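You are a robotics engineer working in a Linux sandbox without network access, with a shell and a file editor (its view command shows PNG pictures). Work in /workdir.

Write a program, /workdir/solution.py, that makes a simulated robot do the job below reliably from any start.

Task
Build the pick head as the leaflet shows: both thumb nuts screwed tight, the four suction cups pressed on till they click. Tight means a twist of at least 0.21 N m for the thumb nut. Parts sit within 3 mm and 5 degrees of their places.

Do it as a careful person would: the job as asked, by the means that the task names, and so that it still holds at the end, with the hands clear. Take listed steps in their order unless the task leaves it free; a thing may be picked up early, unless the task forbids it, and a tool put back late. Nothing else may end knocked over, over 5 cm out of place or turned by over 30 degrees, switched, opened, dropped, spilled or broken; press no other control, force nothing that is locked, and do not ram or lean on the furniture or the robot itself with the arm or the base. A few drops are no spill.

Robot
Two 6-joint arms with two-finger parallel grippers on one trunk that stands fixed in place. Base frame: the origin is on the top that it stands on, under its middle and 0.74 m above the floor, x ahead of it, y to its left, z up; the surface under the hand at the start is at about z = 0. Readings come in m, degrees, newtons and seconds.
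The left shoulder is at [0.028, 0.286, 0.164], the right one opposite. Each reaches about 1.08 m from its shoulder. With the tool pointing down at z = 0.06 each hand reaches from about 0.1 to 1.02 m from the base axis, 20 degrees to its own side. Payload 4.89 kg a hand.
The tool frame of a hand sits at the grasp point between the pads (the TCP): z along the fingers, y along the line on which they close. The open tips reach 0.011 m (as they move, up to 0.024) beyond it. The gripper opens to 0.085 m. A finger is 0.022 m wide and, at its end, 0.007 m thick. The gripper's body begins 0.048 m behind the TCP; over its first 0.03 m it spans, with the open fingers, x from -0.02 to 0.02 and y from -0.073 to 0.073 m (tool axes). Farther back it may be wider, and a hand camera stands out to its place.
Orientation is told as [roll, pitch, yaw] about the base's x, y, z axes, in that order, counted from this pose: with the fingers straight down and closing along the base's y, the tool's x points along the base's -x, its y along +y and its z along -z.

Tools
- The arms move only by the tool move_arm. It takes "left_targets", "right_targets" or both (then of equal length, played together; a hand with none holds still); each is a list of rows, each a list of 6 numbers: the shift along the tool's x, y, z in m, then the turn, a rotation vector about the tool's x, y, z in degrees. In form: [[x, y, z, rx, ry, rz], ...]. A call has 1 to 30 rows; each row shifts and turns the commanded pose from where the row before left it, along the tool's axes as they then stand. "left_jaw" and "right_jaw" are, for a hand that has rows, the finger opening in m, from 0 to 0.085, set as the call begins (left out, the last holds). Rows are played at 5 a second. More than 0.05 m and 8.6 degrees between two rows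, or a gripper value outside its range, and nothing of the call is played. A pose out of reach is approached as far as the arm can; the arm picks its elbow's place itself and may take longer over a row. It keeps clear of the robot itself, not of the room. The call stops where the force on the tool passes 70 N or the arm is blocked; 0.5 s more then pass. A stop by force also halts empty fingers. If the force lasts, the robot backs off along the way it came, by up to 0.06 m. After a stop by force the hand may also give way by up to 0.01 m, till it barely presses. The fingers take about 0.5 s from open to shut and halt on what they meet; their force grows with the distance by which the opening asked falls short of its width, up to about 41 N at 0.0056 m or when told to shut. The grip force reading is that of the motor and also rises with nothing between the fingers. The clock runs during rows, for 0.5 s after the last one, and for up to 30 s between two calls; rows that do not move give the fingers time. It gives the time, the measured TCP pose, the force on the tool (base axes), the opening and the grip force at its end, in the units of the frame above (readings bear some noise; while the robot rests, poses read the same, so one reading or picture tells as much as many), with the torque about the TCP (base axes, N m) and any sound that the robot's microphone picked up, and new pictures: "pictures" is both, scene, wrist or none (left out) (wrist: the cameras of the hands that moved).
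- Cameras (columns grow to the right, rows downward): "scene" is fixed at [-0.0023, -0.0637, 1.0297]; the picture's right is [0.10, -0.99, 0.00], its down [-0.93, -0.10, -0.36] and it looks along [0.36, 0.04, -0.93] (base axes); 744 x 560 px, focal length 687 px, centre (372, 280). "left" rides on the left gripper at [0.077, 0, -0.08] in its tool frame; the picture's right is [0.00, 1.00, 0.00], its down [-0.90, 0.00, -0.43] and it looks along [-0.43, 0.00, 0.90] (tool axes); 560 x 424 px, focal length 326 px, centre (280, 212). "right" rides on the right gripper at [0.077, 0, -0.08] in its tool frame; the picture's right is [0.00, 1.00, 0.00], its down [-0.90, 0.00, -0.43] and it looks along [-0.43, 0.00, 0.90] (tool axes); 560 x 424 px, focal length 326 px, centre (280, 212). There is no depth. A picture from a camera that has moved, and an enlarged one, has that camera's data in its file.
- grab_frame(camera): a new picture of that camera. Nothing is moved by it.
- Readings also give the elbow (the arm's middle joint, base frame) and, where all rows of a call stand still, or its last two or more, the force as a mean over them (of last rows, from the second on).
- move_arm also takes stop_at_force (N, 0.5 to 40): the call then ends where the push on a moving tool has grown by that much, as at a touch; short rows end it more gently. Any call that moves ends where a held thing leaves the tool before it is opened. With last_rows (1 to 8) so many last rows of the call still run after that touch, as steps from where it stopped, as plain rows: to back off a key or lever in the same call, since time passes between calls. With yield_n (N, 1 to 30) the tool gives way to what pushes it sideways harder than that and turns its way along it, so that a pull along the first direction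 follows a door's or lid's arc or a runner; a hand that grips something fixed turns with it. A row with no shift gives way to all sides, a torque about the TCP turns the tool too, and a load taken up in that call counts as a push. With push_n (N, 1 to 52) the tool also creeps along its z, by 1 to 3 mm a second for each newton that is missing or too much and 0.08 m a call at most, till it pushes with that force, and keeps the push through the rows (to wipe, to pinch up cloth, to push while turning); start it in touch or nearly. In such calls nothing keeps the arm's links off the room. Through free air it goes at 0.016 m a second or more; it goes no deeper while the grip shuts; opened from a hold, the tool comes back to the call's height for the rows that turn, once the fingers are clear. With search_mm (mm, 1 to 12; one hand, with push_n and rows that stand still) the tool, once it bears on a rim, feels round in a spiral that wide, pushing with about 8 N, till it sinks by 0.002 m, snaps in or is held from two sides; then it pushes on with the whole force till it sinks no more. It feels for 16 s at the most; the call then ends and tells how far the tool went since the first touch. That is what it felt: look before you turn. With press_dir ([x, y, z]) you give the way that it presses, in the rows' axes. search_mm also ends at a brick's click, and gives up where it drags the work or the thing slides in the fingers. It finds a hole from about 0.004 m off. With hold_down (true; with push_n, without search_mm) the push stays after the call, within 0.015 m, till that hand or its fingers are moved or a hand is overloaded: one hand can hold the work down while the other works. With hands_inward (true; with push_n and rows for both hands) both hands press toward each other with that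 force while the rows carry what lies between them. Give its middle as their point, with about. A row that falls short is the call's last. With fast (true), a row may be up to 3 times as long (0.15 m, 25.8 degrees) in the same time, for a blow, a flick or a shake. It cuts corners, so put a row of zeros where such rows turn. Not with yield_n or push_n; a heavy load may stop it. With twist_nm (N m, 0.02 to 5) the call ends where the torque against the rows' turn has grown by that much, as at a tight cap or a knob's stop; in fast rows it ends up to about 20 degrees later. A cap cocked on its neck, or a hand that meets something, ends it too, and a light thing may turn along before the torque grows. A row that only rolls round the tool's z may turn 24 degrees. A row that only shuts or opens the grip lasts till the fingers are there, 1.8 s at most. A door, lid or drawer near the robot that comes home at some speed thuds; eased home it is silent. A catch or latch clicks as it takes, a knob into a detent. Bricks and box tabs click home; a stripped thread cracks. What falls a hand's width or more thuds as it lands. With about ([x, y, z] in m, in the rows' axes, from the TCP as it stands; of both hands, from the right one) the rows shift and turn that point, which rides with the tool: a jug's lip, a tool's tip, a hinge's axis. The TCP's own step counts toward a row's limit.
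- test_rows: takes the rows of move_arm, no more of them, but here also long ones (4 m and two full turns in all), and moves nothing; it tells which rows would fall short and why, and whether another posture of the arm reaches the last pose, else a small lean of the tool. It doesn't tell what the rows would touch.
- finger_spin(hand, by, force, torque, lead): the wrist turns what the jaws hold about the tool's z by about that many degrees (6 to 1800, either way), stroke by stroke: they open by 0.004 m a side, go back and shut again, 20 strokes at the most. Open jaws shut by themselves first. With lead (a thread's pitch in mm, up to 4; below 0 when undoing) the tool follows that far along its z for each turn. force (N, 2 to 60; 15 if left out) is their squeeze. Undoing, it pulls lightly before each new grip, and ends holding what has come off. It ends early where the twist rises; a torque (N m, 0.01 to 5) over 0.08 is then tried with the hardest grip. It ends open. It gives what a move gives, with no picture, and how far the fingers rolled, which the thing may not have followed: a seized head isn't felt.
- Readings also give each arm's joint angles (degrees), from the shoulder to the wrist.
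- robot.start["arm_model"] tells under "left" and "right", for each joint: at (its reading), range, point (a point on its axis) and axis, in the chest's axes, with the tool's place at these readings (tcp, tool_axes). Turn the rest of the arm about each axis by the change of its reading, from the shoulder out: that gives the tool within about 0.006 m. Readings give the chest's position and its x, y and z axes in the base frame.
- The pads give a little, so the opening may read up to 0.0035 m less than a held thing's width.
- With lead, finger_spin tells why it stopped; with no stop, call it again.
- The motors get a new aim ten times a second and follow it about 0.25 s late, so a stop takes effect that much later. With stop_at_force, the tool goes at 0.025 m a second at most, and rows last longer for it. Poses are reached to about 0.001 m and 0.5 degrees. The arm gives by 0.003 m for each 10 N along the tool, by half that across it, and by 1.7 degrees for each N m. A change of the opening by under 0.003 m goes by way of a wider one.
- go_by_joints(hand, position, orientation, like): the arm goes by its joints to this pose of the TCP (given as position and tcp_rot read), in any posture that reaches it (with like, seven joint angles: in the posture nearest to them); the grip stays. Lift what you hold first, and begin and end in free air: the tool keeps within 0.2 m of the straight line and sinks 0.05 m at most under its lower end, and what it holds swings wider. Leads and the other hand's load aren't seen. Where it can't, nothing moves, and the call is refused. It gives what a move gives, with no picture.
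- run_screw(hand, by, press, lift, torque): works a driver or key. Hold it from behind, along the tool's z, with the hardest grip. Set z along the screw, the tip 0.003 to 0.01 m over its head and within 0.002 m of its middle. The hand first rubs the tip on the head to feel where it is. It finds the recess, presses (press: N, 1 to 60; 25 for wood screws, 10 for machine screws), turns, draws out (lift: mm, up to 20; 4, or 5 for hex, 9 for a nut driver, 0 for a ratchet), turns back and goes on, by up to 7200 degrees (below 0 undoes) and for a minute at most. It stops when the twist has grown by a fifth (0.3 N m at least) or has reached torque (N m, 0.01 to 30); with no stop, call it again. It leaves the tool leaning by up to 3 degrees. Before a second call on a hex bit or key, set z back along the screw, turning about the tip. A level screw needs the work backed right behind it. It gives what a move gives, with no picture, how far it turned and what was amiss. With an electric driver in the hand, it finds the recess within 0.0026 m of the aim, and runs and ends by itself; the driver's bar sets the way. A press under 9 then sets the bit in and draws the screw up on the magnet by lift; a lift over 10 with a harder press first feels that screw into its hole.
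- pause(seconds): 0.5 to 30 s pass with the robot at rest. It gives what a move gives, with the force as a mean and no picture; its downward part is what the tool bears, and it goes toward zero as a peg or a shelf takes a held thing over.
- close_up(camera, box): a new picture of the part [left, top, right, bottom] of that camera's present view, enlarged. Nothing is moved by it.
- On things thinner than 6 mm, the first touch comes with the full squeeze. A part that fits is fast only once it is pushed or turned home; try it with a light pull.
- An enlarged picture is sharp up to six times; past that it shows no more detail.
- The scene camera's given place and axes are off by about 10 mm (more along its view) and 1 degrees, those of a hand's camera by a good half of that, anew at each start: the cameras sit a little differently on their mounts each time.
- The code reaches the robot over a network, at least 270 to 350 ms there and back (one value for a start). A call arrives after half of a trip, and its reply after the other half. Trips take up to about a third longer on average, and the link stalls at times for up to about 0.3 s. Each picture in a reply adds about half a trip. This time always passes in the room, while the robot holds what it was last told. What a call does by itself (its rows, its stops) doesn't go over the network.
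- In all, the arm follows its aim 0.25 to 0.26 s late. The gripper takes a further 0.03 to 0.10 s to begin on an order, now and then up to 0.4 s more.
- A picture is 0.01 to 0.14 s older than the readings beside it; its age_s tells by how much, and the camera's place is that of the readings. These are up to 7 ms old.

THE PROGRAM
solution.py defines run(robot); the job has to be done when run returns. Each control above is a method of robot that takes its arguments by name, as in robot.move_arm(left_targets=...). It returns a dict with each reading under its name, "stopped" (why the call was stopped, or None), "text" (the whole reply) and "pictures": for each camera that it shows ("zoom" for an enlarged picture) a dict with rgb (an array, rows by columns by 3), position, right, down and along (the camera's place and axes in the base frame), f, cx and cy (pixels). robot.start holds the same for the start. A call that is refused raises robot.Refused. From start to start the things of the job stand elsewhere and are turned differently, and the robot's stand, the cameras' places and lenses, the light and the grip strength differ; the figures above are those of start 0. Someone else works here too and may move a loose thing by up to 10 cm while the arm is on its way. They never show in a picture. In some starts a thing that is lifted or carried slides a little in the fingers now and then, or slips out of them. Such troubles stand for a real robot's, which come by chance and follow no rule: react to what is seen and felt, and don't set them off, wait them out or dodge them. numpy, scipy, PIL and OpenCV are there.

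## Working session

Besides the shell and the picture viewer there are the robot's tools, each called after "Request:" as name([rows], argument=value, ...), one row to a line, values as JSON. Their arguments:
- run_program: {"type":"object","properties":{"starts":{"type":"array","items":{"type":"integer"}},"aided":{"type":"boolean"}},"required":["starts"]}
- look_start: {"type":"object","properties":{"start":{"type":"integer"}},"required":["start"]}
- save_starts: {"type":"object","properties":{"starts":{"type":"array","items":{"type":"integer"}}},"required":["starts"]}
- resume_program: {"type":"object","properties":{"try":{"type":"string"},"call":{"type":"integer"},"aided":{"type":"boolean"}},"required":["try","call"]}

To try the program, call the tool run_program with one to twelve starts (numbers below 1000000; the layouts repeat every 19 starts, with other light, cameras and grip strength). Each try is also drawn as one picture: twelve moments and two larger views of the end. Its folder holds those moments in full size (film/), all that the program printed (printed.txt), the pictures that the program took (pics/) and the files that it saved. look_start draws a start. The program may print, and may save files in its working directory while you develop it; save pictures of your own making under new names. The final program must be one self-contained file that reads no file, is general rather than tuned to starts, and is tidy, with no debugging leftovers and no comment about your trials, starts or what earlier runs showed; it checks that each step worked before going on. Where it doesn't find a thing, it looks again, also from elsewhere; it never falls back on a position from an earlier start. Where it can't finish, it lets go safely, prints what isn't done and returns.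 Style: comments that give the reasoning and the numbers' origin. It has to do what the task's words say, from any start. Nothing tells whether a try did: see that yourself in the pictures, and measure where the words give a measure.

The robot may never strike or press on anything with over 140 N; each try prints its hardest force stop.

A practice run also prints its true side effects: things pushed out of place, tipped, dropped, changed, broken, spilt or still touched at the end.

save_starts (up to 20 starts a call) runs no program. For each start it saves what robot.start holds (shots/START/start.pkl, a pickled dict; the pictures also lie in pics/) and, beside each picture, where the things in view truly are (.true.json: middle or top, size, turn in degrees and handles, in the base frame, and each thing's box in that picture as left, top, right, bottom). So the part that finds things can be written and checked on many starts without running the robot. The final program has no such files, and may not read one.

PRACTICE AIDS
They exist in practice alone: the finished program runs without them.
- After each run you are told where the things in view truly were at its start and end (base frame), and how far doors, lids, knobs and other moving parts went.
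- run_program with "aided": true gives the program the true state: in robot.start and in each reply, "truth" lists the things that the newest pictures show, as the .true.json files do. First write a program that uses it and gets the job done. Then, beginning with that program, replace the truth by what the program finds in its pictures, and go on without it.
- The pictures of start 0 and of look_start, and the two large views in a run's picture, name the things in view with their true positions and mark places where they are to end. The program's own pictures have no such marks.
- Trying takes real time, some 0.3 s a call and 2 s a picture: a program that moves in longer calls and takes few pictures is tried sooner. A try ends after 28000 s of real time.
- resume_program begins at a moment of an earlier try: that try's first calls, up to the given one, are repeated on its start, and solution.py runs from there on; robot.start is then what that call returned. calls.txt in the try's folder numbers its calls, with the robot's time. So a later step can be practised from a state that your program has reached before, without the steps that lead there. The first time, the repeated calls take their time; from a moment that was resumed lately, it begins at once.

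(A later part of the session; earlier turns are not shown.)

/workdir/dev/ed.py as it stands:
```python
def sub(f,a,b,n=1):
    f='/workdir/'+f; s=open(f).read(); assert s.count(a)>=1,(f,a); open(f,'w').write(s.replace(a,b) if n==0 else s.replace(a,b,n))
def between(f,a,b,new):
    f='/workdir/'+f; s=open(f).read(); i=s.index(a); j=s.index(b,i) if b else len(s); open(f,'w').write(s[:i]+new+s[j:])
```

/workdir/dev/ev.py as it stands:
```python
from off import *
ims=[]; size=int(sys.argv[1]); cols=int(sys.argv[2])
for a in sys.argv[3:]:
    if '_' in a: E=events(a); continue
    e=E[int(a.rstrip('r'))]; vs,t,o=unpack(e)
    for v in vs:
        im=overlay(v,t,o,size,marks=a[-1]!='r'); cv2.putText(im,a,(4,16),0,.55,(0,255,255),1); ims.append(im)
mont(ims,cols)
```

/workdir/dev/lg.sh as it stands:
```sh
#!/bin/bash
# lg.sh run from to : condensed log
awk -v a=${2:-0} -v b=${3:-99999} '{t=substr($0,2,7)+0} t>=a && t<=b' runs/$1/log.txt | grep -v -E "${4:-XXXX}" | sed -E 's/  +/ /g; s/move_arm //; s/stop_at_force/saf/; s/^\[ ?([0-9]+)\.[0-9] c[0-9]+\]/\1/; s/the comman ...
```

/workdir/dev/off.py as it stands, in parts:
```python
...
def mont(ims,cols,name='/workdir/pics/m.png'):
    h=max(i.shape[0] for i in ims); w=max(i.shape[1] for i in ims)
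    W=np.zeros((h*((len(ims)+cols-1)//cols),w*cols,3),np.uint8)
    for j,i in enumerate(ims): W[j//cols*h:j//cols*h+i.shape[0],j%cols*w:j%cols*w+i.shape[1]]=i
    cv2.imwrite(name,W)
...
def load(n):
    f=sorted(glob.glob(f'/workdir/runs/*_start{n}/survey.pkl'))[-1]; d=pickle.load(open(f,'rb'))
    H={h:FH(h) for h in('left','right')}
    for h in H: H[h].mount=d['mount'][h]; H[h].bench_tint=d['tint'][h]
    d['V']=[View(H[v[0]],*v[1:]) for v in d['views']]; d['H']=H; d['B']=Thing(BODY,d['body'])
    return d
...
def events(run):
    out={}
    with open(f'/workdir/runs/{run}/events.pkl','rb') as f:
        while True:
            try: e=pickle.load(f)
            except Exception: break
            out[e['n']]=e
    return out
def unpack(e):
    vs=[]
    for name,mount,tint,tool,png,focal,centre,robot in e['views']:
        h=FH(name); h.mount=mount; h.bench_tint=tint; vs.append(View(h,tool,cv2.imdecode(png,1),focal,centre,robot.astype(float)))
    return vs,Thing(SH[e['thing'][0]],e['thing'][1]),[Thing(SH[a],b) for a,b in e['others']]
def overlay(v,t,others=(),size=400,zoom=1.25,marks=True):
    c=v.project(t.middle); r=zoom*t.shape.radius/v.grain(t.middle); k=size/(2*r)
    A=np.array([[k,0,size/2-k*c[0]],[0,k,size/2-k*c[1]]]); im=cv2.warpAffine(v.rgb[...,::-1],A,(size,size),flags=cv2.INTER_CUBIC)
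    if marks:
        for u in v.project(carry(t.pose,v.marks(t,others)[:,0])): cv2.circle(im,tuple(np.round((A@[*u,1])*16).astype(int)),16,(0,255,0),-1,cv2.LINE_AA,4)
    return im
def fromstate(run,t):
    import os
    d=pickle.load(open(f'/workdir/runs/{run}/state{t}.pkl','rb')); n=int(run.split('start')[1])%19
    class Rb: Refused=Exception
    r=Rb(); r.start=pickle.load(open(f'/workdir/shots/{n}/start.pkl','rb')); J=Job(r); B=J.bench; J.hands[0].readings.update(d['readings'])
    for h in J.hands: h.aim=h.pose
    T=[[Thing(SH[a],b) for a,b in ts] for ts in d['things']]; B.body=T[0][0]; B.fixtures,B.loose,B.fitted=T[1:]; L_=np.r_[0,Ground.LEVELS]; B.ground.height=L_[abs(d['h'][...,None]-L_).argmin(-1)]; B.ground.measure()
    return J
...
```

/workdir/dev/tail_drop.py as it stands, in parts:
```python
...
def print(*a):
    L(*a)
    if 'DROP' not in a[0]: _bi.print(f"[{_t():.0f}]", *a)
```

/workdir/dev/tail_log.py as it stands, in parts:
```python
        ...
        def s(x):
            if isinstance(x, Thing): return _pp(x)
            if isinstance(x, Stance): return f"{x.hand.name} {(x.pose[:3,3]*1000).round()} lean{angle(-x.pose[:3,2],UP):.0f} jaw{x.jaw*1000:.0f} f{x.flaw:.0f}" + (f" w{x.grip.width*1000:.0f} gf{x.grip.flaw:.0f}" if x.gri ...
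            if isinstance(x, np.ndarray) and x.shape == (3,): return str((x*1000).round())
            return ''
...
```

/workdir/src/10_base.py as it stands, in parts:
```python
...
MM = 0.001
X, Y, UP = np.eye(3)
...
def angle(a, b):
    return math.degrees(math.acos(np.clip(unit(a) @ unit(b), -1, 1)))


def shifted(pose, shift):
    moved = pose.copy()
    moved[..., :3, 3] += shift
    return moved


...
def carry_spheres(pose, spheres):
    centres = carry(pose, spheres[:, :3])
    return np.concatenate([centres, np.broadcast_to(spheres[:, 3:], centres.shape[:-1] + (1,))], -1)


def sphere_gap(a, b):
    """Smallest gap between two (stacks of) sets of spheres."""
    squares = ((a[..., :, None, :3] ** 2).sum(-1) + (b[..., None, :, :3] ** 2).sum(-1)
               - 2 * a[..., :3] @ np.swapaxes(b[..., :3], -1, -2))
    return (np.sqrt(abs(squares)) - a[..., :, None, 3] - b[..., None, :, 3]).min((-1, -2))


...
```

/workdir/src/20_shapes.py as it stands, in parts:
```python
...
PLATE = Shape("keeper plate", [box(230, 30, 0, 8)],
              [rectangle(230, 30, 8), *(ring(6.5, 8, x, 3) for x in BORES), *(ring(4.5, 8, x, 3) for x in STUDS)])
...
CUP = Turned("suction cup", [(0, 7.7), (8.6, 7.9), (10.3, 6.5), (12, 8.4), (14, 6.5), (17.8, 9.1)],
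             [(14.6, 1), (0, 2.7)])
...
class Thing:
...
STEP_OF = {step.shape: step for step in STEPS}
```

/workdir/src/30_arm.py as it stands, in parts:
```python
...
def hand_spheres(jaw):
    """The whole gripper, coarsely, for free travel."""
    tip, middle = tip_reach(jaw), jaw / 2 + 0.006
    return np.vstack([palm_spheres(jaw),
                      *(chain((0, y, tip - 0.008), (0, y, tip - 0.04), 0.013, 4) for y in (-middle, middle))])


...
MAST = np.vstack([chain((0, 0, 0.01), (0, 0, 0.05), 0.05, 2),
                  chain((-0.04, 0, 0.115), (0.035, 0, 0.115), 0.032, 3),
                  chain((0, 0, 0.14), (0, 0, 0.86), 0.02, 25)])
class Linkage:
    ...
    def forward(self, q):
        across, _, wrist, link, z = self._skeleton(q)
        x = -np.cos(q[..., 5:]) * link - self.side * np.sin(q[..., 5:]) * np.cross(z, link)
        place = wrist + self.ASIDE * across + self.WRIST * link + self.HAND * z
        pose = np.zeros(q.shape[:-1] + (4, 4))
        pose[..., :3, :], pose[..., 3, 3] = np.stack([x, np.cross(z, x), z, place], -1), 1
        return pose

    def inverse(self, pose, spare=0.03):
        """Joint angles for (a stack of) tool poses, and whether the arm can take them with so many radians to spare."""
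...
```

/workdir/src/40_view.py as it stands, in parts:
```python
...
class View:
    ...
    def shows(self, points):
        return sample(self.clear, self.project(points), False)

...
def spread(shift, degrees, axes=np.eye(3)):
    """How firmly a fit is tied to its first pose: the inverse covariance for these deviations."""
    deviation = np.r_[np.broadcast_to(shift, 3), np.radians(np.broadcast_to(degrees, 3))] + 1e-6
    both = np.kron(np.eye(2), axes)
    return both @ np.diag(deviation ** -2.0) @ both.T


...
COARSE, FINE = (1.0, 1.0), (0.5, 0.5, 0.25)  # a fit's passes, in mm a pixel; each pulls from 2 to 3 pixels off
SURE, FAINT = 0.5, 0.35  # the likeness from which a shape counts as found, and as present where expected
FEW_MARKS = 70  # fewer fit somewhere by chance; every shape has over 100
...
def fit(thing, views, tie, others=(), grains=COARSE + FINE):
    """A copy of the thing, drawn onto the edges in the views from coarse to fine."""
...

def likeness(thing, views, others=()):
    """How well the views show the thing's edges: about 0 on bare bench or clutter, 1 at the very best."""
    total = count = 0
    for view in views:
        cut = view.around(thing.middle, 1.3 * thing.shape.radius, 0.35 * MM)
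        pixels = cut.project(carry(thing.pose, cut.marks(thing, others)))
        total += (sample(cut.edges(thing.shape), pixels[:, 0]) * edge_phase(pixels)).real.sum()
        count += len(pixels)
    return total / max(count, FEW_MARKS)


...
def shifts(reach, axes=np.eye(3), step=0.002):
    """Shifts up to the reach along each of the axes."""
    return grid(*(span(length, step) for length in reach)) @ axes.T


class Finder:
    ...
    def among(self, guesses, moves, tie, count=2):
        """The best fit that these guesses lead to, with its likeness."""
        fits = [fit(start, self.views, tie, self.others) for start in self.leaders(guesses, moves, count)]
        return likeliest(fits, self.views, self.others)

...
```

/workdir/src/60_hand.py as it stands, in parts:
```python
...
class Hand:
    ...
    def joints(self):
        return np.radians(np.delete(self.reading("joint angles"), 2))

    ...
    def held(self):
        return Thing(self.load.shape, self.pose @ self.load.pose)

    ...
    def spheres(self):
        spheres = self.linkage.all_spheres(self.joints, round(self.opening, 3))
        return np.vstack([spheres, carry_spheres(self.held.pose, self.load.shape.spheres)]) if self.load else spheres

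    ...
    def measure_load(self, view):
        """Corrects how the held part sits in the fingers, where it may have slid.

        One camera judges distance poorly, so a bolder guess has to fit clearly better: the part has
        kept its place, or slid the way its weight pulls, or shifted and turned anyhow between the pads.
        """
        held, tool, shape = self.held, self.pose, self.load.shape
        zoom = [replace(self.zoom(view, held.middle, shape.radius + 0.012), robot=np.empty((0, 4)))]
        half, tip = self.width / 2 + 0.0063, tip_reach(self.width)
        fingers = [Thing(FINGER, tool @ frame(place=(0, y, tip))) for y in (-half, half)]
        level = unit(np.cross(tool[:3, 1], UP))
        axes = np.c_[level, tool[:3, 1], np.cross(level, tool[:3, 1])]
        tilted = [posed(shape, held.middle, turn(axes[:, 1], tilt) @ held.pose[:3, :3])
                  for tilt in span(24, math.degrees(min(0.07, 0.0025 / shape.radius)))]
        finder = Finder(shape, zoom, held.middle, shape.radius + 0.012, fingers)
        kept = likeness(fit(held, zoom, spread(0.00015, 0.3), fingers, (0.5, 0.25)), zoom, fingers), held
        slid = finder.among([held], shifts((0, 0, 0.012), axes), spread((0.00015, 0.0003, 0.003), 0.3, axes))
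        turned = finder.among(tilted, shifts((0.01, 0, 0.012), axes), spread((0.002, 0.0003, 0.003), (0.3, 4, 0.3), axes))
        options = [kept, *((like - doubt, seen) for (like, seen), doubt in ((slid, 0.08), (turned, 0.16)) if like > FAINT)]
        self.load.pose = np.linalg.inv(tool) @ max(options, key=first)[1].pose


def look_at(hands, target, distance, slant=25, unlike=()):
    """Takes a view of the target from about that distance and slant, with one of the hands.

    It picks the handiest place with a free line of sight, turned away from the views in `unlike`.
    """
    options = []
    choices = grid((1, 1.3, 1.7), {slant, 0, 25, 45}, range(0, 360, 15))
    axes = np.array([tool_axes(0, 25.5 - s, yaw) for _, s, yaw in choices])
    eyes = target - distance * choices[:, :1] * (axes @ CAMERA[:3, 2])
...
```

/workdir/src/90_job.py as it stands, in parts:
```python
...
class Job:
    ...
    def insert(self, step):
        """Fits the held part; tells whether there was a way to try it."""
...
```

```bash
cd /workdir; echo 37; W=330 dev/lg.sh 023_start37 1095 1150 "spot_parts" | head -24; echo ...; W=230 dev/lg.sh 023_start37 1160 1256 "spot_parts|recover" | head -40
```

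```text
37
1097 insert
1105 #83 load cup [277.5 -27.8 145.6] t0.2 d[ 0. -0. -0.] 0.0 L0.27
1105 #84 approach/track_body body [277.7 -45.3 35.5] t0.0 d[-0.3 0.2] -0.0 L0.93 
1109 r {'saf': 6} at [277.2 -29. 98.6] [-0.3, 0.1, 74.0] op16.9 F[0.2, 0.8, 1.7] T0.02 heard: snap
1115 #85 sight_on_body/track_body body [277.8 -45.5 35.5] t0.0 d[ 0.2 -0.2] -0.1 L0.93 
1115 #86 seat cup [278.2 -27.5 80.2] t0.5 L0.84 
1115 pick cup [ 172.8 -428.4 8.9] t0.0 right [ 187. -429. 26.] lean45 jaw30 f35 w18 gf13
1140 r {'saf': 6} at [ 187.6 -429.3 26.3] [0.3, 45.0, -1.6] op29.6 F[-0.1, 0.5, -0.1] T-0.01
1145 r {'right_jaw': 0.0} at [ 187.6 -429.2 26.3] [0.2, 44.9, -1.6] op16.9 F[-0.1, 0.2, -0.5] T-0.01
1146 r {} at [ 187.8 -429.3 41.2] [0.0, 45.0, -1.6] op16.9 F[0.8, 0.1, -1.0] T0.0 right hand out of reach, approached as far as the arm can: row 1 (row 1: the arm would meet the robot's body; short by 0.017 m and 0.0 degrees)
1147 setback: the right arm fell short
1147 recover
1147 r {'saf': 6} at [ 187.5 -429.3 42.2] [0.0, 45.0, -1.6] op16.9 F[0.1, 0.7, 0.3] T-0.03 right hand out of reach, approached as far as the arm can: row 1 (row 1: the arm would meet the robot's body; short by 0.003 m and 0.0 degrees)
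1148 setback: the right arm fell short
1148 recover
1148 r {'saf': 6} at [ 187.5 -429.3 42.1] [0.0, 45.0, -1.6] op16.9 F[-0.3, 0.4, -0.4] T-0.01 right hand out of reach, approached as far as the arm can: row 1 (row 1: the arm would meet the robot's body; short by 0.004 m and 0.0 degrees)
1149 setback: the right arm fell short
1149 recover
1149 r {'saf': 6} at [ 187.5 -429.3 42.1] [0.0, 45.0, -1.6] op16.9 F[-0.1, -0.2, -0.3] T0.01 right hand out of reach, approached as far as the arm can: row 1 (row 1: the arm would meet the robot's body; short by 0.004 m and 0.0 degrees)
...
1160 setback: the right arm fell short
1160 r {'saf': 6} at [ 187.3 -428.9 63.6] [0.0, 45.0, -1.6] op16.9 F[-0.4, 0.3, -0.6] T0.01 right hand out of reach, approached as far as the arm can: row 7 (row 7: the arm would meet the robot's body; short by 0.004 m and 0.0 deg
1162 setback: the right arm fell short
1162 r {'saf': 6} at [ 188.2 -430. 92.1] [0.0, 45.0, -1.6] op16.9 F[0.2, 0.7, -0.5] T0.0
1165 insert
1171 #87 load cup [278. 11.4 140.9] t16.3 d[-0.9 2.6 -1.6] 16.3 L0.57
1171 #88 approach/track_body body [277.8 -45.5 35.5] t0.0 d[0. 0.] 0.0 L0.27 NO
1171 refind_body
1180 #89 refind_body/track_body body [277.5 -45.3 35.5] t0.0 d[-0.4 0.2] -0.0 L0.88 
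1180 #90 refind_body/track_body body [277.5 -45.3 35.5] t0.0 d[-0.3 0.2] -0.8 L0.90 
1187 #91 load cup [277.7 8.1 147.2] t3.5 d[-0.6 -0.7 2.9] 3.2 L0.66
1187 #92 approach/track_body body [277.7 -45.3 35.5] t0.0 d[ 0.2 -0. ] 0.1 L0.95 
1191 r {'saf': 6} at [284.8 17.7 110.3] [0.0, 25.4, 44.2] op16.9 F[1.6, -0.3, 2.0] T0.02 stopped in row 3 (right hand): the force on the tool changed by as much as was asked; 
1193 r {'saf': 12} at [286.1 17.3 110.2] [0.0, 25.4, 44.2] op16.9 F[-0.4, 1.1, 1.9] T0.01 stopped in row 3 (right hand): the force on the tool changed by as much as was asked; 
1194 r {'push_n': 12, 'search_mm': 3} at [284.3 13.3 102.9] [0.1, 26.3, 44.3] op16.9 F[0.4, 1.1, 2.1] T0.01 the right tool went since the first touch: [-0.0018, -0.0035, -0.0072] stopped in row 3 (right hand): it sank and bears ag
1205 setback: the suction cup didn't go in
1205 r {'saf': 6} at [284.4 13.1 166.7] [0.1, 26.2, 44.3] op16.9 F[-0.5, 0.9, -0.6] T-0.02
1210 insert
1211 #93 load cup [278.4 8.4 143.9] t0.1 d[ 0. -0. 0.] 0.0 L0.61
1211 #94 approach/track_body body [277.3 -45.1 35.5] t0.0 d[-0.4 0.2] -0.1 L0.94 
1215 r {'saf': 6} at [285.4 17.2 109.5] [-0.2, 25.4, 44.1] op16.9 F[-0.4, 0.8, 1.8] T0.03 stopped in row 3 (right hand): the force on the tool changed by as much as was asked; 
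1216 r {'saf': 12} at [285.5 17.1 109. ] [-0.1, 25.7, 44.2] op16.9 F[-0.1, -0.3, 0.8] T-0.01 stopped in row 3 (right hand): the force on the tool changed by as much as was asked; 
1218 r {'push_n': 12, 'search_mm': 3} at [284.8 14.4 102.3] [0.4, 25.8, 44.5] op16.9 F[0.6, 0.3, 1.7] T0.0 the right tool went since the first touch: [-0.0007, -0.0027, -0.0064] stopped in row 3 (right hand): it sank and bears aga
1225 setback: the suction cup didn't go in
1225 r {'saf': 6} at [284.2 13.5 164. ] [0.4, 25.8, 44.5] op16.9 F[1.0, -0.9, 0.4] T-0.01
1229 insert
1231 #95 load cup [278. 8.7 143.7] t0.1 d[ 0. -0. -0.] 0.0 L0.57
1231 #96 approach/track_body body [277.5 -45.2 35.5] t0.0 d[ 0.1 -0. ] 0.1 L0.95 
1235 r {'saf': 6} at [286.5 17.1 108.9] [0.0, 25.4, 44.3] op16.9 F[0.1, 0.5, 1.5] T0.04 stopped in row 3 (right hand): the force on the tool changed by as much as was asked; 
1236 r {'saf': 12} at [286.5 17.3 108.7] [0.0, 25.6, 44.3] op16.9 F[0.8, -1.2, 0.9] T0.05 stopped in row 3 (right hand): the force on the tool changed by as much as was asked; 
1238 r {'push_n': 12, 'search_mm': 3} at [284.9 15.5 101.6] [-0.1, 25.8, 44.2] op16.9 F[-0.6, 0.1, 1.8] T-0.01 the right tool went since the first touch: [-0.0015, -0.0016, -0.007] heard: snap stopped in row 3 (right hand): it san
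1249 #97 sight_on_body/track_body body [277.8 -45.4 35.5] t0.0 d[ 0.3 -0.2] -0.0 L0.95 
1249 #98 seat cup [278.5 8.2 79.7] t0.5 L0.89 
1249 finish
```

```bash
cd /workdir; echo 43; W=330 dev/lg.sh 023_start43 520 580 "spot_parts|recover" | head -20; echo; W=230 dev/lg.sh 023_start43 660 920 "spot_parts|recover" | sed -E "s/'by': 1800, 'lead': 1.25, //"| head -30; echo 92;  W=200 dev/lg.sh 023_start92 1185 1256 "spot_parts|recover" | head -30
```

```text
43
523 r {'right_jaw': 0.0} at [ 303.4 -713. 26. ] [0.1, 0.0, -3.0] op28.0 F[0.4, -1.2, -0.2] T-0.02
525 insert
529 #57 load nut [ 282.1 -194.8 136.3] t0.1 d[ 0. -0. 0.] 0.0 L0.64
529 #58 approach/track_body body [ 280.4 -294.9 35.5] t0.0 d[-0.2 0.1] -0.0 L0.96 
532 r {'saf': 6} at [ 279.7 -197.4 89.2] [0.0, 0.1, -75.2] op28.0 F[0.6, 0.9, -2.4] T-0.06 stopped in row 3 (right hand): the force on the tool changed by as much as was asked; 
538 #59 sight_on_body/track_body body [ 279.6 -295.2 35.5] t0.0 d[-0.8 -0.2] 0.3 L0.93 
538 #60 seat nut [ 279. -195.3 71. ] t0.1 L0.83 
538 tighten nut [-100. 0. 71.] t0.0
542 #61 tighten/track_body body [ 279.3 -295.6 35.5] t0.0 d[-0.3 -0.4] 0.0 L0.85 
544 r {'saf': 6} at [ 278.2 -395.9 98.9] [-0.2, 0.1, -29.7] op35.9 F[0.4, 0.4, 0.8] T0.0 right hand out of reach, approached as far as the arm can: row 6 (row 6: the arm would meet the robot's body; short by 0.004 m and 0.0 degrees)
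546 setback: the right arm fell short
549 review [ 280. -395. 71.]
567 #62 review/track_body body [ 279.5 -295.2 35.5] t0.0 d[0.2 0.3] 0.0 L0.89 
567 tighten nut [-100. 0. 71.] t0.0

707 finger_spin r {'torque': 0.32} at [ 276.4 -395.1 86.1] [0.2, -0.4, 178.9] op41.5 F[-0.1, 0.1, -0.1] T-0.01 fingers rolled: 480.0 strokes: 8
772 finger_spin r {'torque': 0.23} at [ 277.4 -395.6 84.9] [-0.7, -0.1, 179.1] op41.5 F[-0.3, 0.2, 0.1] T0.0 fingers rolled: 480.0 strokes: 8
840 #64 sight_on_body/track_body body [ 278.9 -295.4 35.5] t0.0 d[-0.8 -0.3] -0.0 L0.85 
840 #65 seat nut [ 278.7 -395.5 69.2] t0.4 L0.65 
840 setback: the nut didn't come tight
844 review [ 280. -395. 71.]
864 #66 review/track_body body [ 278.2 -295.3 35.5] t0.0 d[-0.7 0.1] -0.8 L0.89 
864 tighten nut [-100. 0. 69.3] t0.0
878 #67 tighten/track_body body [ 278. -295.3 35.5] t0.0 d[-0.1 0. ] -0.2 L0.90 
880 r {'saf': 6} at [ 275.9 -394.3 90.5] [-0.2, 0.2, -121.0] op35.9 F[-1.9, 0.4, 0.4] T0.0
882 finger_spin r {'torque': 0.32} at [ 274.9 -395.5 89.8] [0.2, -0.4, 178.9] op41.7 F[-0.2, 0.2, 0.1] T-0.01 fingers rolled: 420.0 strokes: 9
92
1188 l {'saf': 6} at [113.5 -34. 28.4] [0.0, -30.0, 128.3] op29.9 F[-0.6, 0.0, 0.5] T-0.01
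1192 l {'left_jaw': 0.0} at [113.5 -34.1 28.5] [0.1, -30.0, 128.0] op16.4 F[0.1, 0.3, -0.3] T0.01
1195 insert
1199 #86 load cup [229.6 65.1 155.5] t11.3 d[ 3.2 3.3 10.8] 11.5 L0.42
1199 #87 approach/track_body body [227.5 8. 35.5] t0.0 d[0.2 0.5] 0.0 L0.84 
1203 #88 load cup [226.6 62.1 144.9] t0.3 d[ 0. 0. -0.] 0.0 L0.41
1203 #89 approach/track_body body [227.7 8. 35.5] t0.0 d[0.2 0. ] -0.0 L0.82 
1207 l {'saf': 6} at [230.8 64.9 101.8] [0.0, -18.7, -134.3] op16.4 F[0.9, -0.5, 1.1] T0.01 stopped in row 2 (left hand): the force on the tool changed by as much as was asked; 
1208 l {'saf': 12} at [231. 65. 101.7] [-0.1, -18.4, -134.2] op16.4 F[0.7, 0.1, 2.5] T0.01 stopped in row 3 (left hand): the force on the tool changed by as much as was asked; 
1210 l {'push_n': 12, 'search_mm': 3} at [233.5 63.5 101.8] [-1.0, -18.5, -133.5] op16.4 F[-1.8, 1.4, 1.7] T-0.04 the left tool went since the first touch: [0.0029, -0.0018, 0.0002] stopped in row 3 (
1218 setback: the suction cup didn't go in
1218 l {'saf': 6} at [233.2 63.9 153.4] [-0.8, -18.5, -133.5] op16.4 F[0.2, 0.2, 0.2] T-0.02
1222 insert
1223 #90 load cup [227.3 61.5 144.2] t0.2 d[ 0. -0. 0.] 0.0 L0.43
1223 #91 approach/track_body body [227.7 8.1 35.5] t0.0 d[-0. 0.1] 0.1 L0.82 
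1227 l {'saf': 6} at [230.8 64.7 101.8] [0.0, -18.5, -134.2] op16.4 F[1.3, -0.6, 2.2] T0.01 stopped in row 3 (left hand): the force on the tool changed by as much as was asked; 
1229 l {'saf': 12} at [231.2 64.9 101.7] [0.2, -18.7, -134.3] op16.4 F[-0.9, -0.2, 1.4] T0.0 stopped in row 3 (left hand): the force on the tool changed by as much as was asked; 
1230 l {'push_n': 12, 'search_mm': 3} at [230.9 65.2 100.5] [0.2, -19.9, -134.9] op16.4 F[1.1, -0.3, 1.4] T0.0 the left tool went since the first touch: [0.0005, 0.0004, -0.0009] heard: snap stopped i
1248 #92 sight_on_body/track_body body [227.6 8.1 35.5] t0.0 d[-0. 0.] -0.1 L0.85 
1248 #93 seat cup [227.2 61.5 82. ] t0.4 L0.84 
1248 finish
1255 the pick head is built
1255 fitted 15 real 1697 cpu 149 calls 398
```

```bash
cd /workdir/dev; export OMP_NUM_THREADS=1; python3 ev.py 400 4 023_start92 86 86r 88 90 023_start37 83 87 91 93; cat > t47.py <<'EOF'
from off import *
def rep(h,q,jaw):
    L=h.linkage; root,fore,wrist=L.spheres(q); g=carry_spheres(L.forward(q),hand_spheres(jaw))
    return [round(1000*float(x)) for x in (sphere_gap(g,root),sphere_gap(wrist,root),sphere_gap(g,fore),sphere_gap(np.vstack([root,fore,wrist,g]),MAST),sphere_gap(np.vstack([root,fore,wrist,g]),h.other.parked_spheres))]
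J=fromstate('023_start37',1147); h=J.hands[1]; print(np.degrees(h.joints), 'g-root w-root g-fore mast other')
for dz in (-15,0,10,20,35,50): q=h.linkage.inverse(shifted(h.pose,dz*MM*UP))[0]; print(dz,rep(h,q,.017),np.degrees(q).round())
import shutil,os
r=pickle.load(open(glob.glob('/workdir/runs/023_start43/state54*.pkl')[0],'rb'))['readings']; h.readings.update(r); print(np.degrees(h.joints))
for yaw in range(-180,180,30):
    q=h.joints.copy(); q[5]=np.radians(yaw); print(yaw,rep(h,q,.036))
EOF
python3 t47.py
```

```text
[-29.3  -6.8 148.5 100.1 109.2 -20.3] g-root w-root g-fore mast other
-15 [32, 92, 67, 215, 389] [-29.  -4. 150. 104. 109. -20.]
0 [32, 98, 67, 199, 386] [-29.  -7. 148. 100. 109. -20.]
10 [32, 103, 67, 189, 386] [-29.  -9. 148.  97. 109. -20.]
20 [32, 108, 67, 179, 386] [-29. -11. 147.  95. 109. -20.]
35 [33, 115, 67, 167, 387] [-29. -13. 146.  91. 109. -20.]
50 [37, 117, 67, 157, 389] [-29. -15. 144.  87. 109. -20.]
[-31.  -44.  153.1 109.   90.2  -1.3]
-180 [56, 70, 105, 101, 353]
-150 [60, 70, 105, 101, 353]
-120 [51, 70, 105, 101, 353]
-90 [46, 70, 105, 101, 353]
-60 [52, 70, 91, 101, 353]
-30 [26, 70, 97, 101, 353]
0 [16, 70, 105, 101, 353]
30 [27, 70, 105, 101, 353]
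60 [51, 70, 105, 101, 353]
90 [46, 70, 105, 101, 353]
120 [52, 70, 105, 101, 353]
150 [60, 70, 105, 101, 353]
```

View /workdir/pics/m.png

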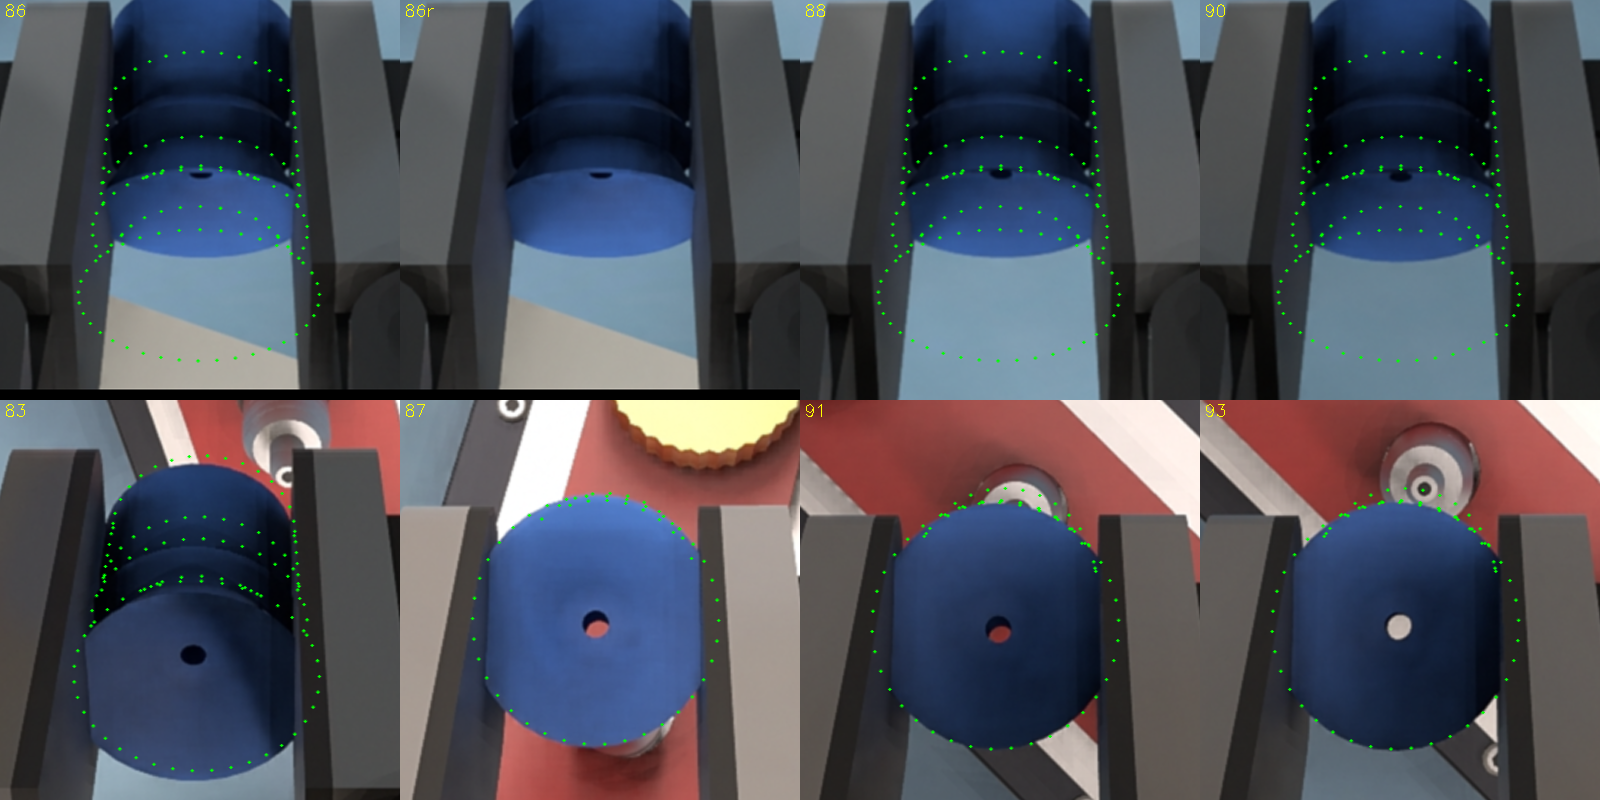

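```bash
cd /workdir; grep -H " load " runs/01[3-9]*/log.txt runs/02*/log.txt | python3 -c "
import sys,re,collections
import numpy as np
K=collections.defaultdict(list)
for l in sys.stdin:
    m=re.match(r'runs/(\S+)/log.txt:.*#(\d+) load (\w+) .* d\[(.*?)\] (\S+) L(\S+)',l)
    if not m: continue
    d=np.array(m[4].split(),float); 
    if np.linalg.norm(d)>.6 or float(m[5])>1.5: print(m[1],m[2],m[3],d,m[5],m[6])
    else: K[m[3]].append(float(m[6]))
for k,v in K.items(): print(k,len(v),np.percentile(v,[0,10,25,50,75,100]).round(2))
"
```

```text
018_start42 7 bush [-0.1 -0.1 -1.7] 0.2 0.77
020_start73 123 cup [ 0.1 -0.2  0.7] 0.3 0.61
023_start37 73 cup [ 0.1 -0.3  1.2] 0.1 0.58
023_start37 87 cup [-0.9  2.6 -1.6] 16.3 0.57
023_start37 91 cup [-0.6 -0.7  2.9] 3.2 0.66
023_start45 82 cup [-0.1  0.1  4. ] 0.2 0.58
023_start45 84 cup [-0.  0.  2.] 0.1 0.55
023_start92 86 cup [ 3.2  3.3 10.8] 11.5 0.42
bush 57 [0.01 0.64 0.71 0.77 0.79 0.9 ]
stem 62 [0.   0.38 0.46 0.52 0.58 0.65]
plate 14 [0.87 0.88 0.89 0.9  0.92 0.93]
nut 72 [0.11 0.46 0.58 0.64 0.71 0.89]
cup 36 [0.22 0.3  0.36 0.44 0.54 0.62]
```

```bash
cd /workdir/dev; export OMP_NUM_THREADS=1; cat > t49.py <<'EOF'
from off import *
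ims=[]
for run,n in (('023_start45',82),('023_start45',84),('023_start37',73),('023_start37',83),('023_start92',86),('023_start37',87)):
    e=events(run)[n]; vs,t,o=unpack(e); t=Thing(t.shape,e['start']); v=vs[0]
    v.rgb=(255*(v.rgb/255.)**.6).astype(np.uint8)
    im=overlay(v,t,o,560,1.15); cv2.putText(im,f'{run[-2:]} {n} {angle(v.eye-t.middle,t.axis):.0f}',(4,16),0,.55,(0,255,255),1); ims.append(im)
mont(ims,3)
EOF
python3 t49.py; W=200 ../dev/lg.sh 023_start45 0 0 2>/dev/null; cd ..; W=200 dev/lg.sh 023_start45 1000 1130 "spot_parts|recover|track_body" | head -40
```

```text
1013 #78 _rck/recheck cup [ 230. -413.6 8.9] t0.0 d[0.1 0.6] -0.0 L0.81 
1016 r {'saf': 6} at [ 236.2 -412.9 28.1] [-0.2, -14.9, 174.4] op29.9 F[-0.9, -1.0, 0.3] T-0.01
1020 r {'right_jaw': 0.0} at [ 236.1 -413. 28.1] [-0.2, -14.9, 174.4] op16.8 F[0.0, -0.5, -0.1] T-0.03
1023 insert
1023 r {} at [ 328.5 -276.7 159.4] [0.4, -15.1, -153.2] op0.0 F[-0.6, 0.3, 0.0] T0.02 stopped in row 9 (right hand): the held thing left the tool; 
1026 setback: the suction cup has left the fingers
1028 review [ 323. -280. 140.]
1038 examine [ 417. -330. 8.]
1046 #79 search cup [ 418.4 -330.4 8.4] t86.0 L0.66
1046 pick cup [ 235.3 -314.3 8.9] t0.0 right [ 237. -314. 29.] lean15 jaw25 f19 w18 gf11
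1060 #80 _rck/recheck cup [ 235.3 -314.3 8.9] t0.0 d[0. 0.] 0.0 L0.30 NO
1060 recheck changed cup [ 235.9 -313.9 8.4] t86.0
1060 pick cup [ 418.4 -330.4 8.4] t86.0 right [ 416. -338. 29.] lean26 jaw30 f23 w18 gf10
1067 #81 _rck/recheck cup [ 418.4 -330.2 8.4] t86.0 d[0. 0.1] 0.1 L0.72 
1070 r {'saf': 6} at [ 416. -337.8 28.4] [0.0, 26.2, -110.4] op29.5 F[0.5, 0.2, -0.2] T-0.02
1074 r {'right_jaw': 0.0} at [ 416. -337.8 28.5] [0.0, 26.2, -110.4] op16.4 F[-0.2, -0.2, -0.2] T-0.01
1077 insert
1083 #82 load cup [277.2 9.2 147.9] t0.0 d[-0.1 0.1 4. ] 0.2 L0.58
1092 #84 load cup [278.8 7.4 144.1] t0.1 d[-0. 0. 2.] 0.1 L0.55
1096 r {'saf': 6} at [270. 25.5 84.6] [-0.2, -59.7, -60.3] op16.2 F[0.6, -3.2, 1.1] T-0.06 heard: snap stopped in row 4 (right hand): the force on the tool changed by as much as was asked; 
1102 #87 seat cup [279.4 9.2 81.3] t0.3 L0.71 
1102 pick cup [ 235.9 -313.9 8.4] t86.0 right [ 239. -314. 30.] lean19 jaw25 f21 w18 gf11
1113 #88 _rck/recheck cup [ 235.9 -314. 8.4] t86.0 d[-0. -0.] -0.0 L0.76 
1118 r {'saf': 6} at [ 239.7 -313.7 30.7] [-0.3, -19.0, -178.4] op25.5 F[-0.8, 0.8, 0.3] T-0.01
1122 r {'right_jaw': 0.0} at [ 239.7 -313.6 30.9] [0.1, -19.0, -178.6] op15.7 F[0.0, -0.6, 0.4] T-0.01
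1125 insert
1125 set_down
```

View /workdir/pics/m.png

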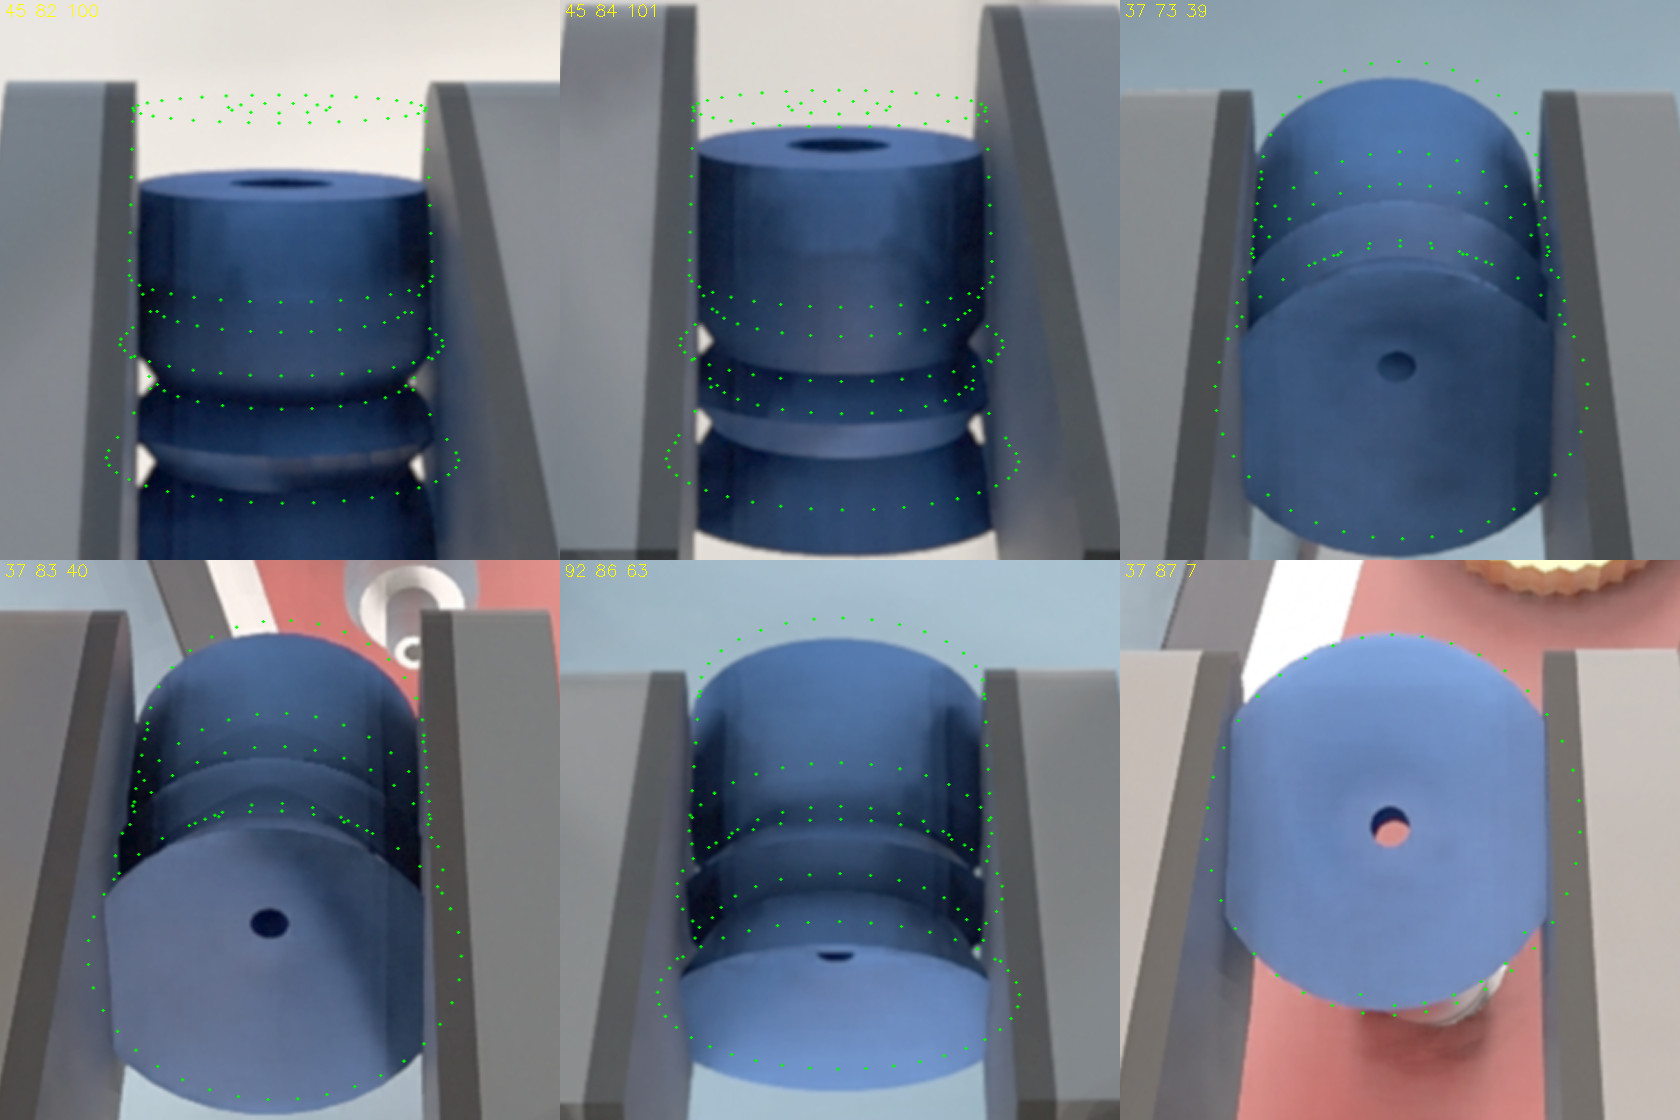

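```bash
cd /workdir; cat > /tmp/e7.py <<'EOF'
import sys; sys.path.insert(0,'/workdir/dev')
from ed import *
sub('src/40_view.py','def likeness(thing, views, others=()):','def likeness(thing, views, others=(), fewest=FEW_MARKS):')
sub('src/40_view.py','max(count, FEW_MARKS)','max(count, fewest)')
between('src/60_hand.py','        kept = likeness(fit(held','def look_at(','''        # It counts as kept if it is within the millimetre that a grip may be off, however little of it shows.
        kept = likeness(fit(held, zoom, spread(0.0007, 0.5), fingers, FINE), zoom, fingers, fewest=20), held
        slid = finder.among([held], shifts((0, 0, 0.012), axes), spread((0.00015, 0.0003, 0.003), 0.3, axes))
        turned = finder.among(tilted, shifts((0.01, 0, 0.012), axes),
                              spread((0.002, 0.0003, 0.003), (0.3, 4, 0.3), axes))
        bolder = [(like - doubt, seen) for (like, seen), doubt in ((slid, 0.08), (turned, 0.16)) if like > FAINT]
        self.load.pose = np.linalg.inv(tool) @ max([kept, *bolder], key=first)[1].pose


''')
EOF
python3 /tmp/e7.py; cd dev; cat > t50.py <<'EOF'
from off import *
import re,S
rng=np.random.default_rng(1)
class H(Hand):
    def __init__(s): pass
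    pose=property(lambda s:s._p)
    def zoom(s,v,*a): return v
res={}
for run in sys.argv[2:]:
    E=events(run); op=None
    for l in open(f'/workdir/runs/{run}/log.txt'):
        m=re.search(r"_jaw': 0.0} .* op(\S+)",l)
        if m: op=float(m[1])*MM
        m=re.search(r'#(\d+) load .* L(\S+)',l)
        if not m or float(m[2])<.15: continue
        e=E[int(m[1])]; vs,t,o=unpack(e)
        if t.shape is PLATE or t.shape is not CUP and rng.random()>float(sys.argv[1]): continue
        h=H(); h._p=vs[0].tool; h.width=min((b[2]*MM for b in (*STEP_OF[t.shape].bands,(0,0,t.shape.height/MM))),key=lambda w:abs(w-op-.001))
        st=Thing(t.shape,e['start']); h.load=Thing(t.shape,np.linalg.inv(h._p)@st.pose); h.measure_load(vs[0]); r=h.held
        d=(r.middle-st.middle)*1000
        if np.linalg.norm(d)>.1: print(run,m[1],t.shape.name,d.round(1),round(angle(r.axis,st.axis),1))
        # sensitivity: a false start pose, slid in the pads' plane
        for amount in (3,6):
            a=rng.uniform(0,6.3); sh=h._p[:3,:3]@np.array([np.cos(a),0,np.sin(a)])*amount*MM
            h.load=Thing(t.shape,np.linalg.inv(h._p)@shifted(r.pose,sh)); h.measure_load(vs[0]); d2=(h.held.middle-r.middle)*1000
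            res.setdefault((t.shape.name,amount),[]).append((np.hypot(*sh[:2])*1000,np.hypot(*d2[:2]),abs(d2[2]),angle(h.held.axis,r.axis)))
for k,v in sorted(res.items()): v=np.array(v); print(k,len(v),'lateral before',np.percentile(v[:,0],[50,90]).round(1),'after',np.percentile(v[:,1],[50,75,90,100]).round(1),'z',np.percentile(v[:,2],[50,90]).round(1),'tilt',np.percentile(v[:,3],[50,90,100]).round(1))
EOF
export OMP_NUM_THREADS=1; (timeout 550 python3 t50.py .5 023_start92 023_start45 018_start21 018_start42 > /tmp/a.out 2>&1 &); timeout 550 python3 t50.py .5 023_start37 023_start43 020_start73 020_start61; sleep 5; cat /tmp/a.out
```

```text
('guide bush', 3) 11 lateral before [2.5 3. ] after [1.6 2.5 2.9 2.9] z [1.4 2.6] tilt [0.2 0.5 0.8]
('guide bush', 6) 11 lateral before [3.7 5.9] after [0.4 0.5 0.7 2.6] z [0.6 1. ] tilt [0.4 0.8 0.8]
('nozzle stem', 3) 6 lateral before [1.1 2.7] after [1.1 2.1 2.6 2.9] z [2.8 8.6] tilt [0.2 0.5 0.7]
('nozzle stem', 6) 6 lateral before [3.7 5.6] after [1.7 4.3 5.2 5.4] z [0.7 8.5] tilt [0.3 2.4 4.3]
('suction cup', 3) 19 lateral before [2.3 2.9] after [2.  2.7 2.9 3. ] z [1.5 3.1] tilt [ 0.1  1.8 15.5]
('suction cup', 6) 19 lateral before [4.  5.9] after [ 3.3  4.8  5.9 10.8] z [4.5 9.7] tilt [ 0.1  3.9 21.9]
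('thumb nut', 3) 7 lateral before [1.9 3. ] after [0.5 1.5 2.3 3. ] z [0.1 2.9] tilt [0.  0.3 0.3]
('thumb nut', 6) 7 lateral before [3.1 5.8] after [0.4 1.3 2.6 3.9] z [0.3 2.9] tilt [0.2 0.4 0.6]
023_start45 82 suction cup [-0.1  0.1  4. ] 0.2
023_start45 84 suction cup [-0.1 -0.   2. ] 0.1
('guide bush', 3) 9 lateral before [2.5 3. ] after [1.6 2.5 2.8 2.9] z [2.2 3.5] tilt [0.1 0.6 0.9]
('guide bush', 6) 9 lateral before [4.8 5.9] after [0.8 1.3 2.7 4.8] z [1.2 2.8] tilt [0.2 1.1 1.2]
('nozzle stem', 3) 13 lateral before [1.3 2.7] after [0.9 1.5 2.5 3. ] z [2.1 4.3] tilt [0.1 0.3 0.4]
('nozzle stem', 6) 13 lateral before [3.4 5.7] after [1.1 2.6 3.2 5.2] z [2.3 5.5] tilt [ 0.2  3.4 20.3]
('suction cup', 3) 16 lateral before [1.8 2.8] after [1.8 2.4 2.8 3. ] z [1.6 2.6] tilt [0.  0.1 0.2]
('suction cup', 6) 16 lateral before [4.8 6. ] after [ 2.2  3.3  5.5 18.9] z [ 1.6 11.8] tilt [ 0.1 23.  37.4]
('thumb nut', 3) 5 lateral before [2.3 2.6] after [1.4 2.4 2.5 2.6] z [1.4 2.3] tilt [0.1 1.5 2.2]
('thumb nut', 6) 5 lateral before [4.3 5.3] after [0.2 0.3 0.8 1.1] z [0.6 0.8] tilt [0.4 1.8 2.1]
```

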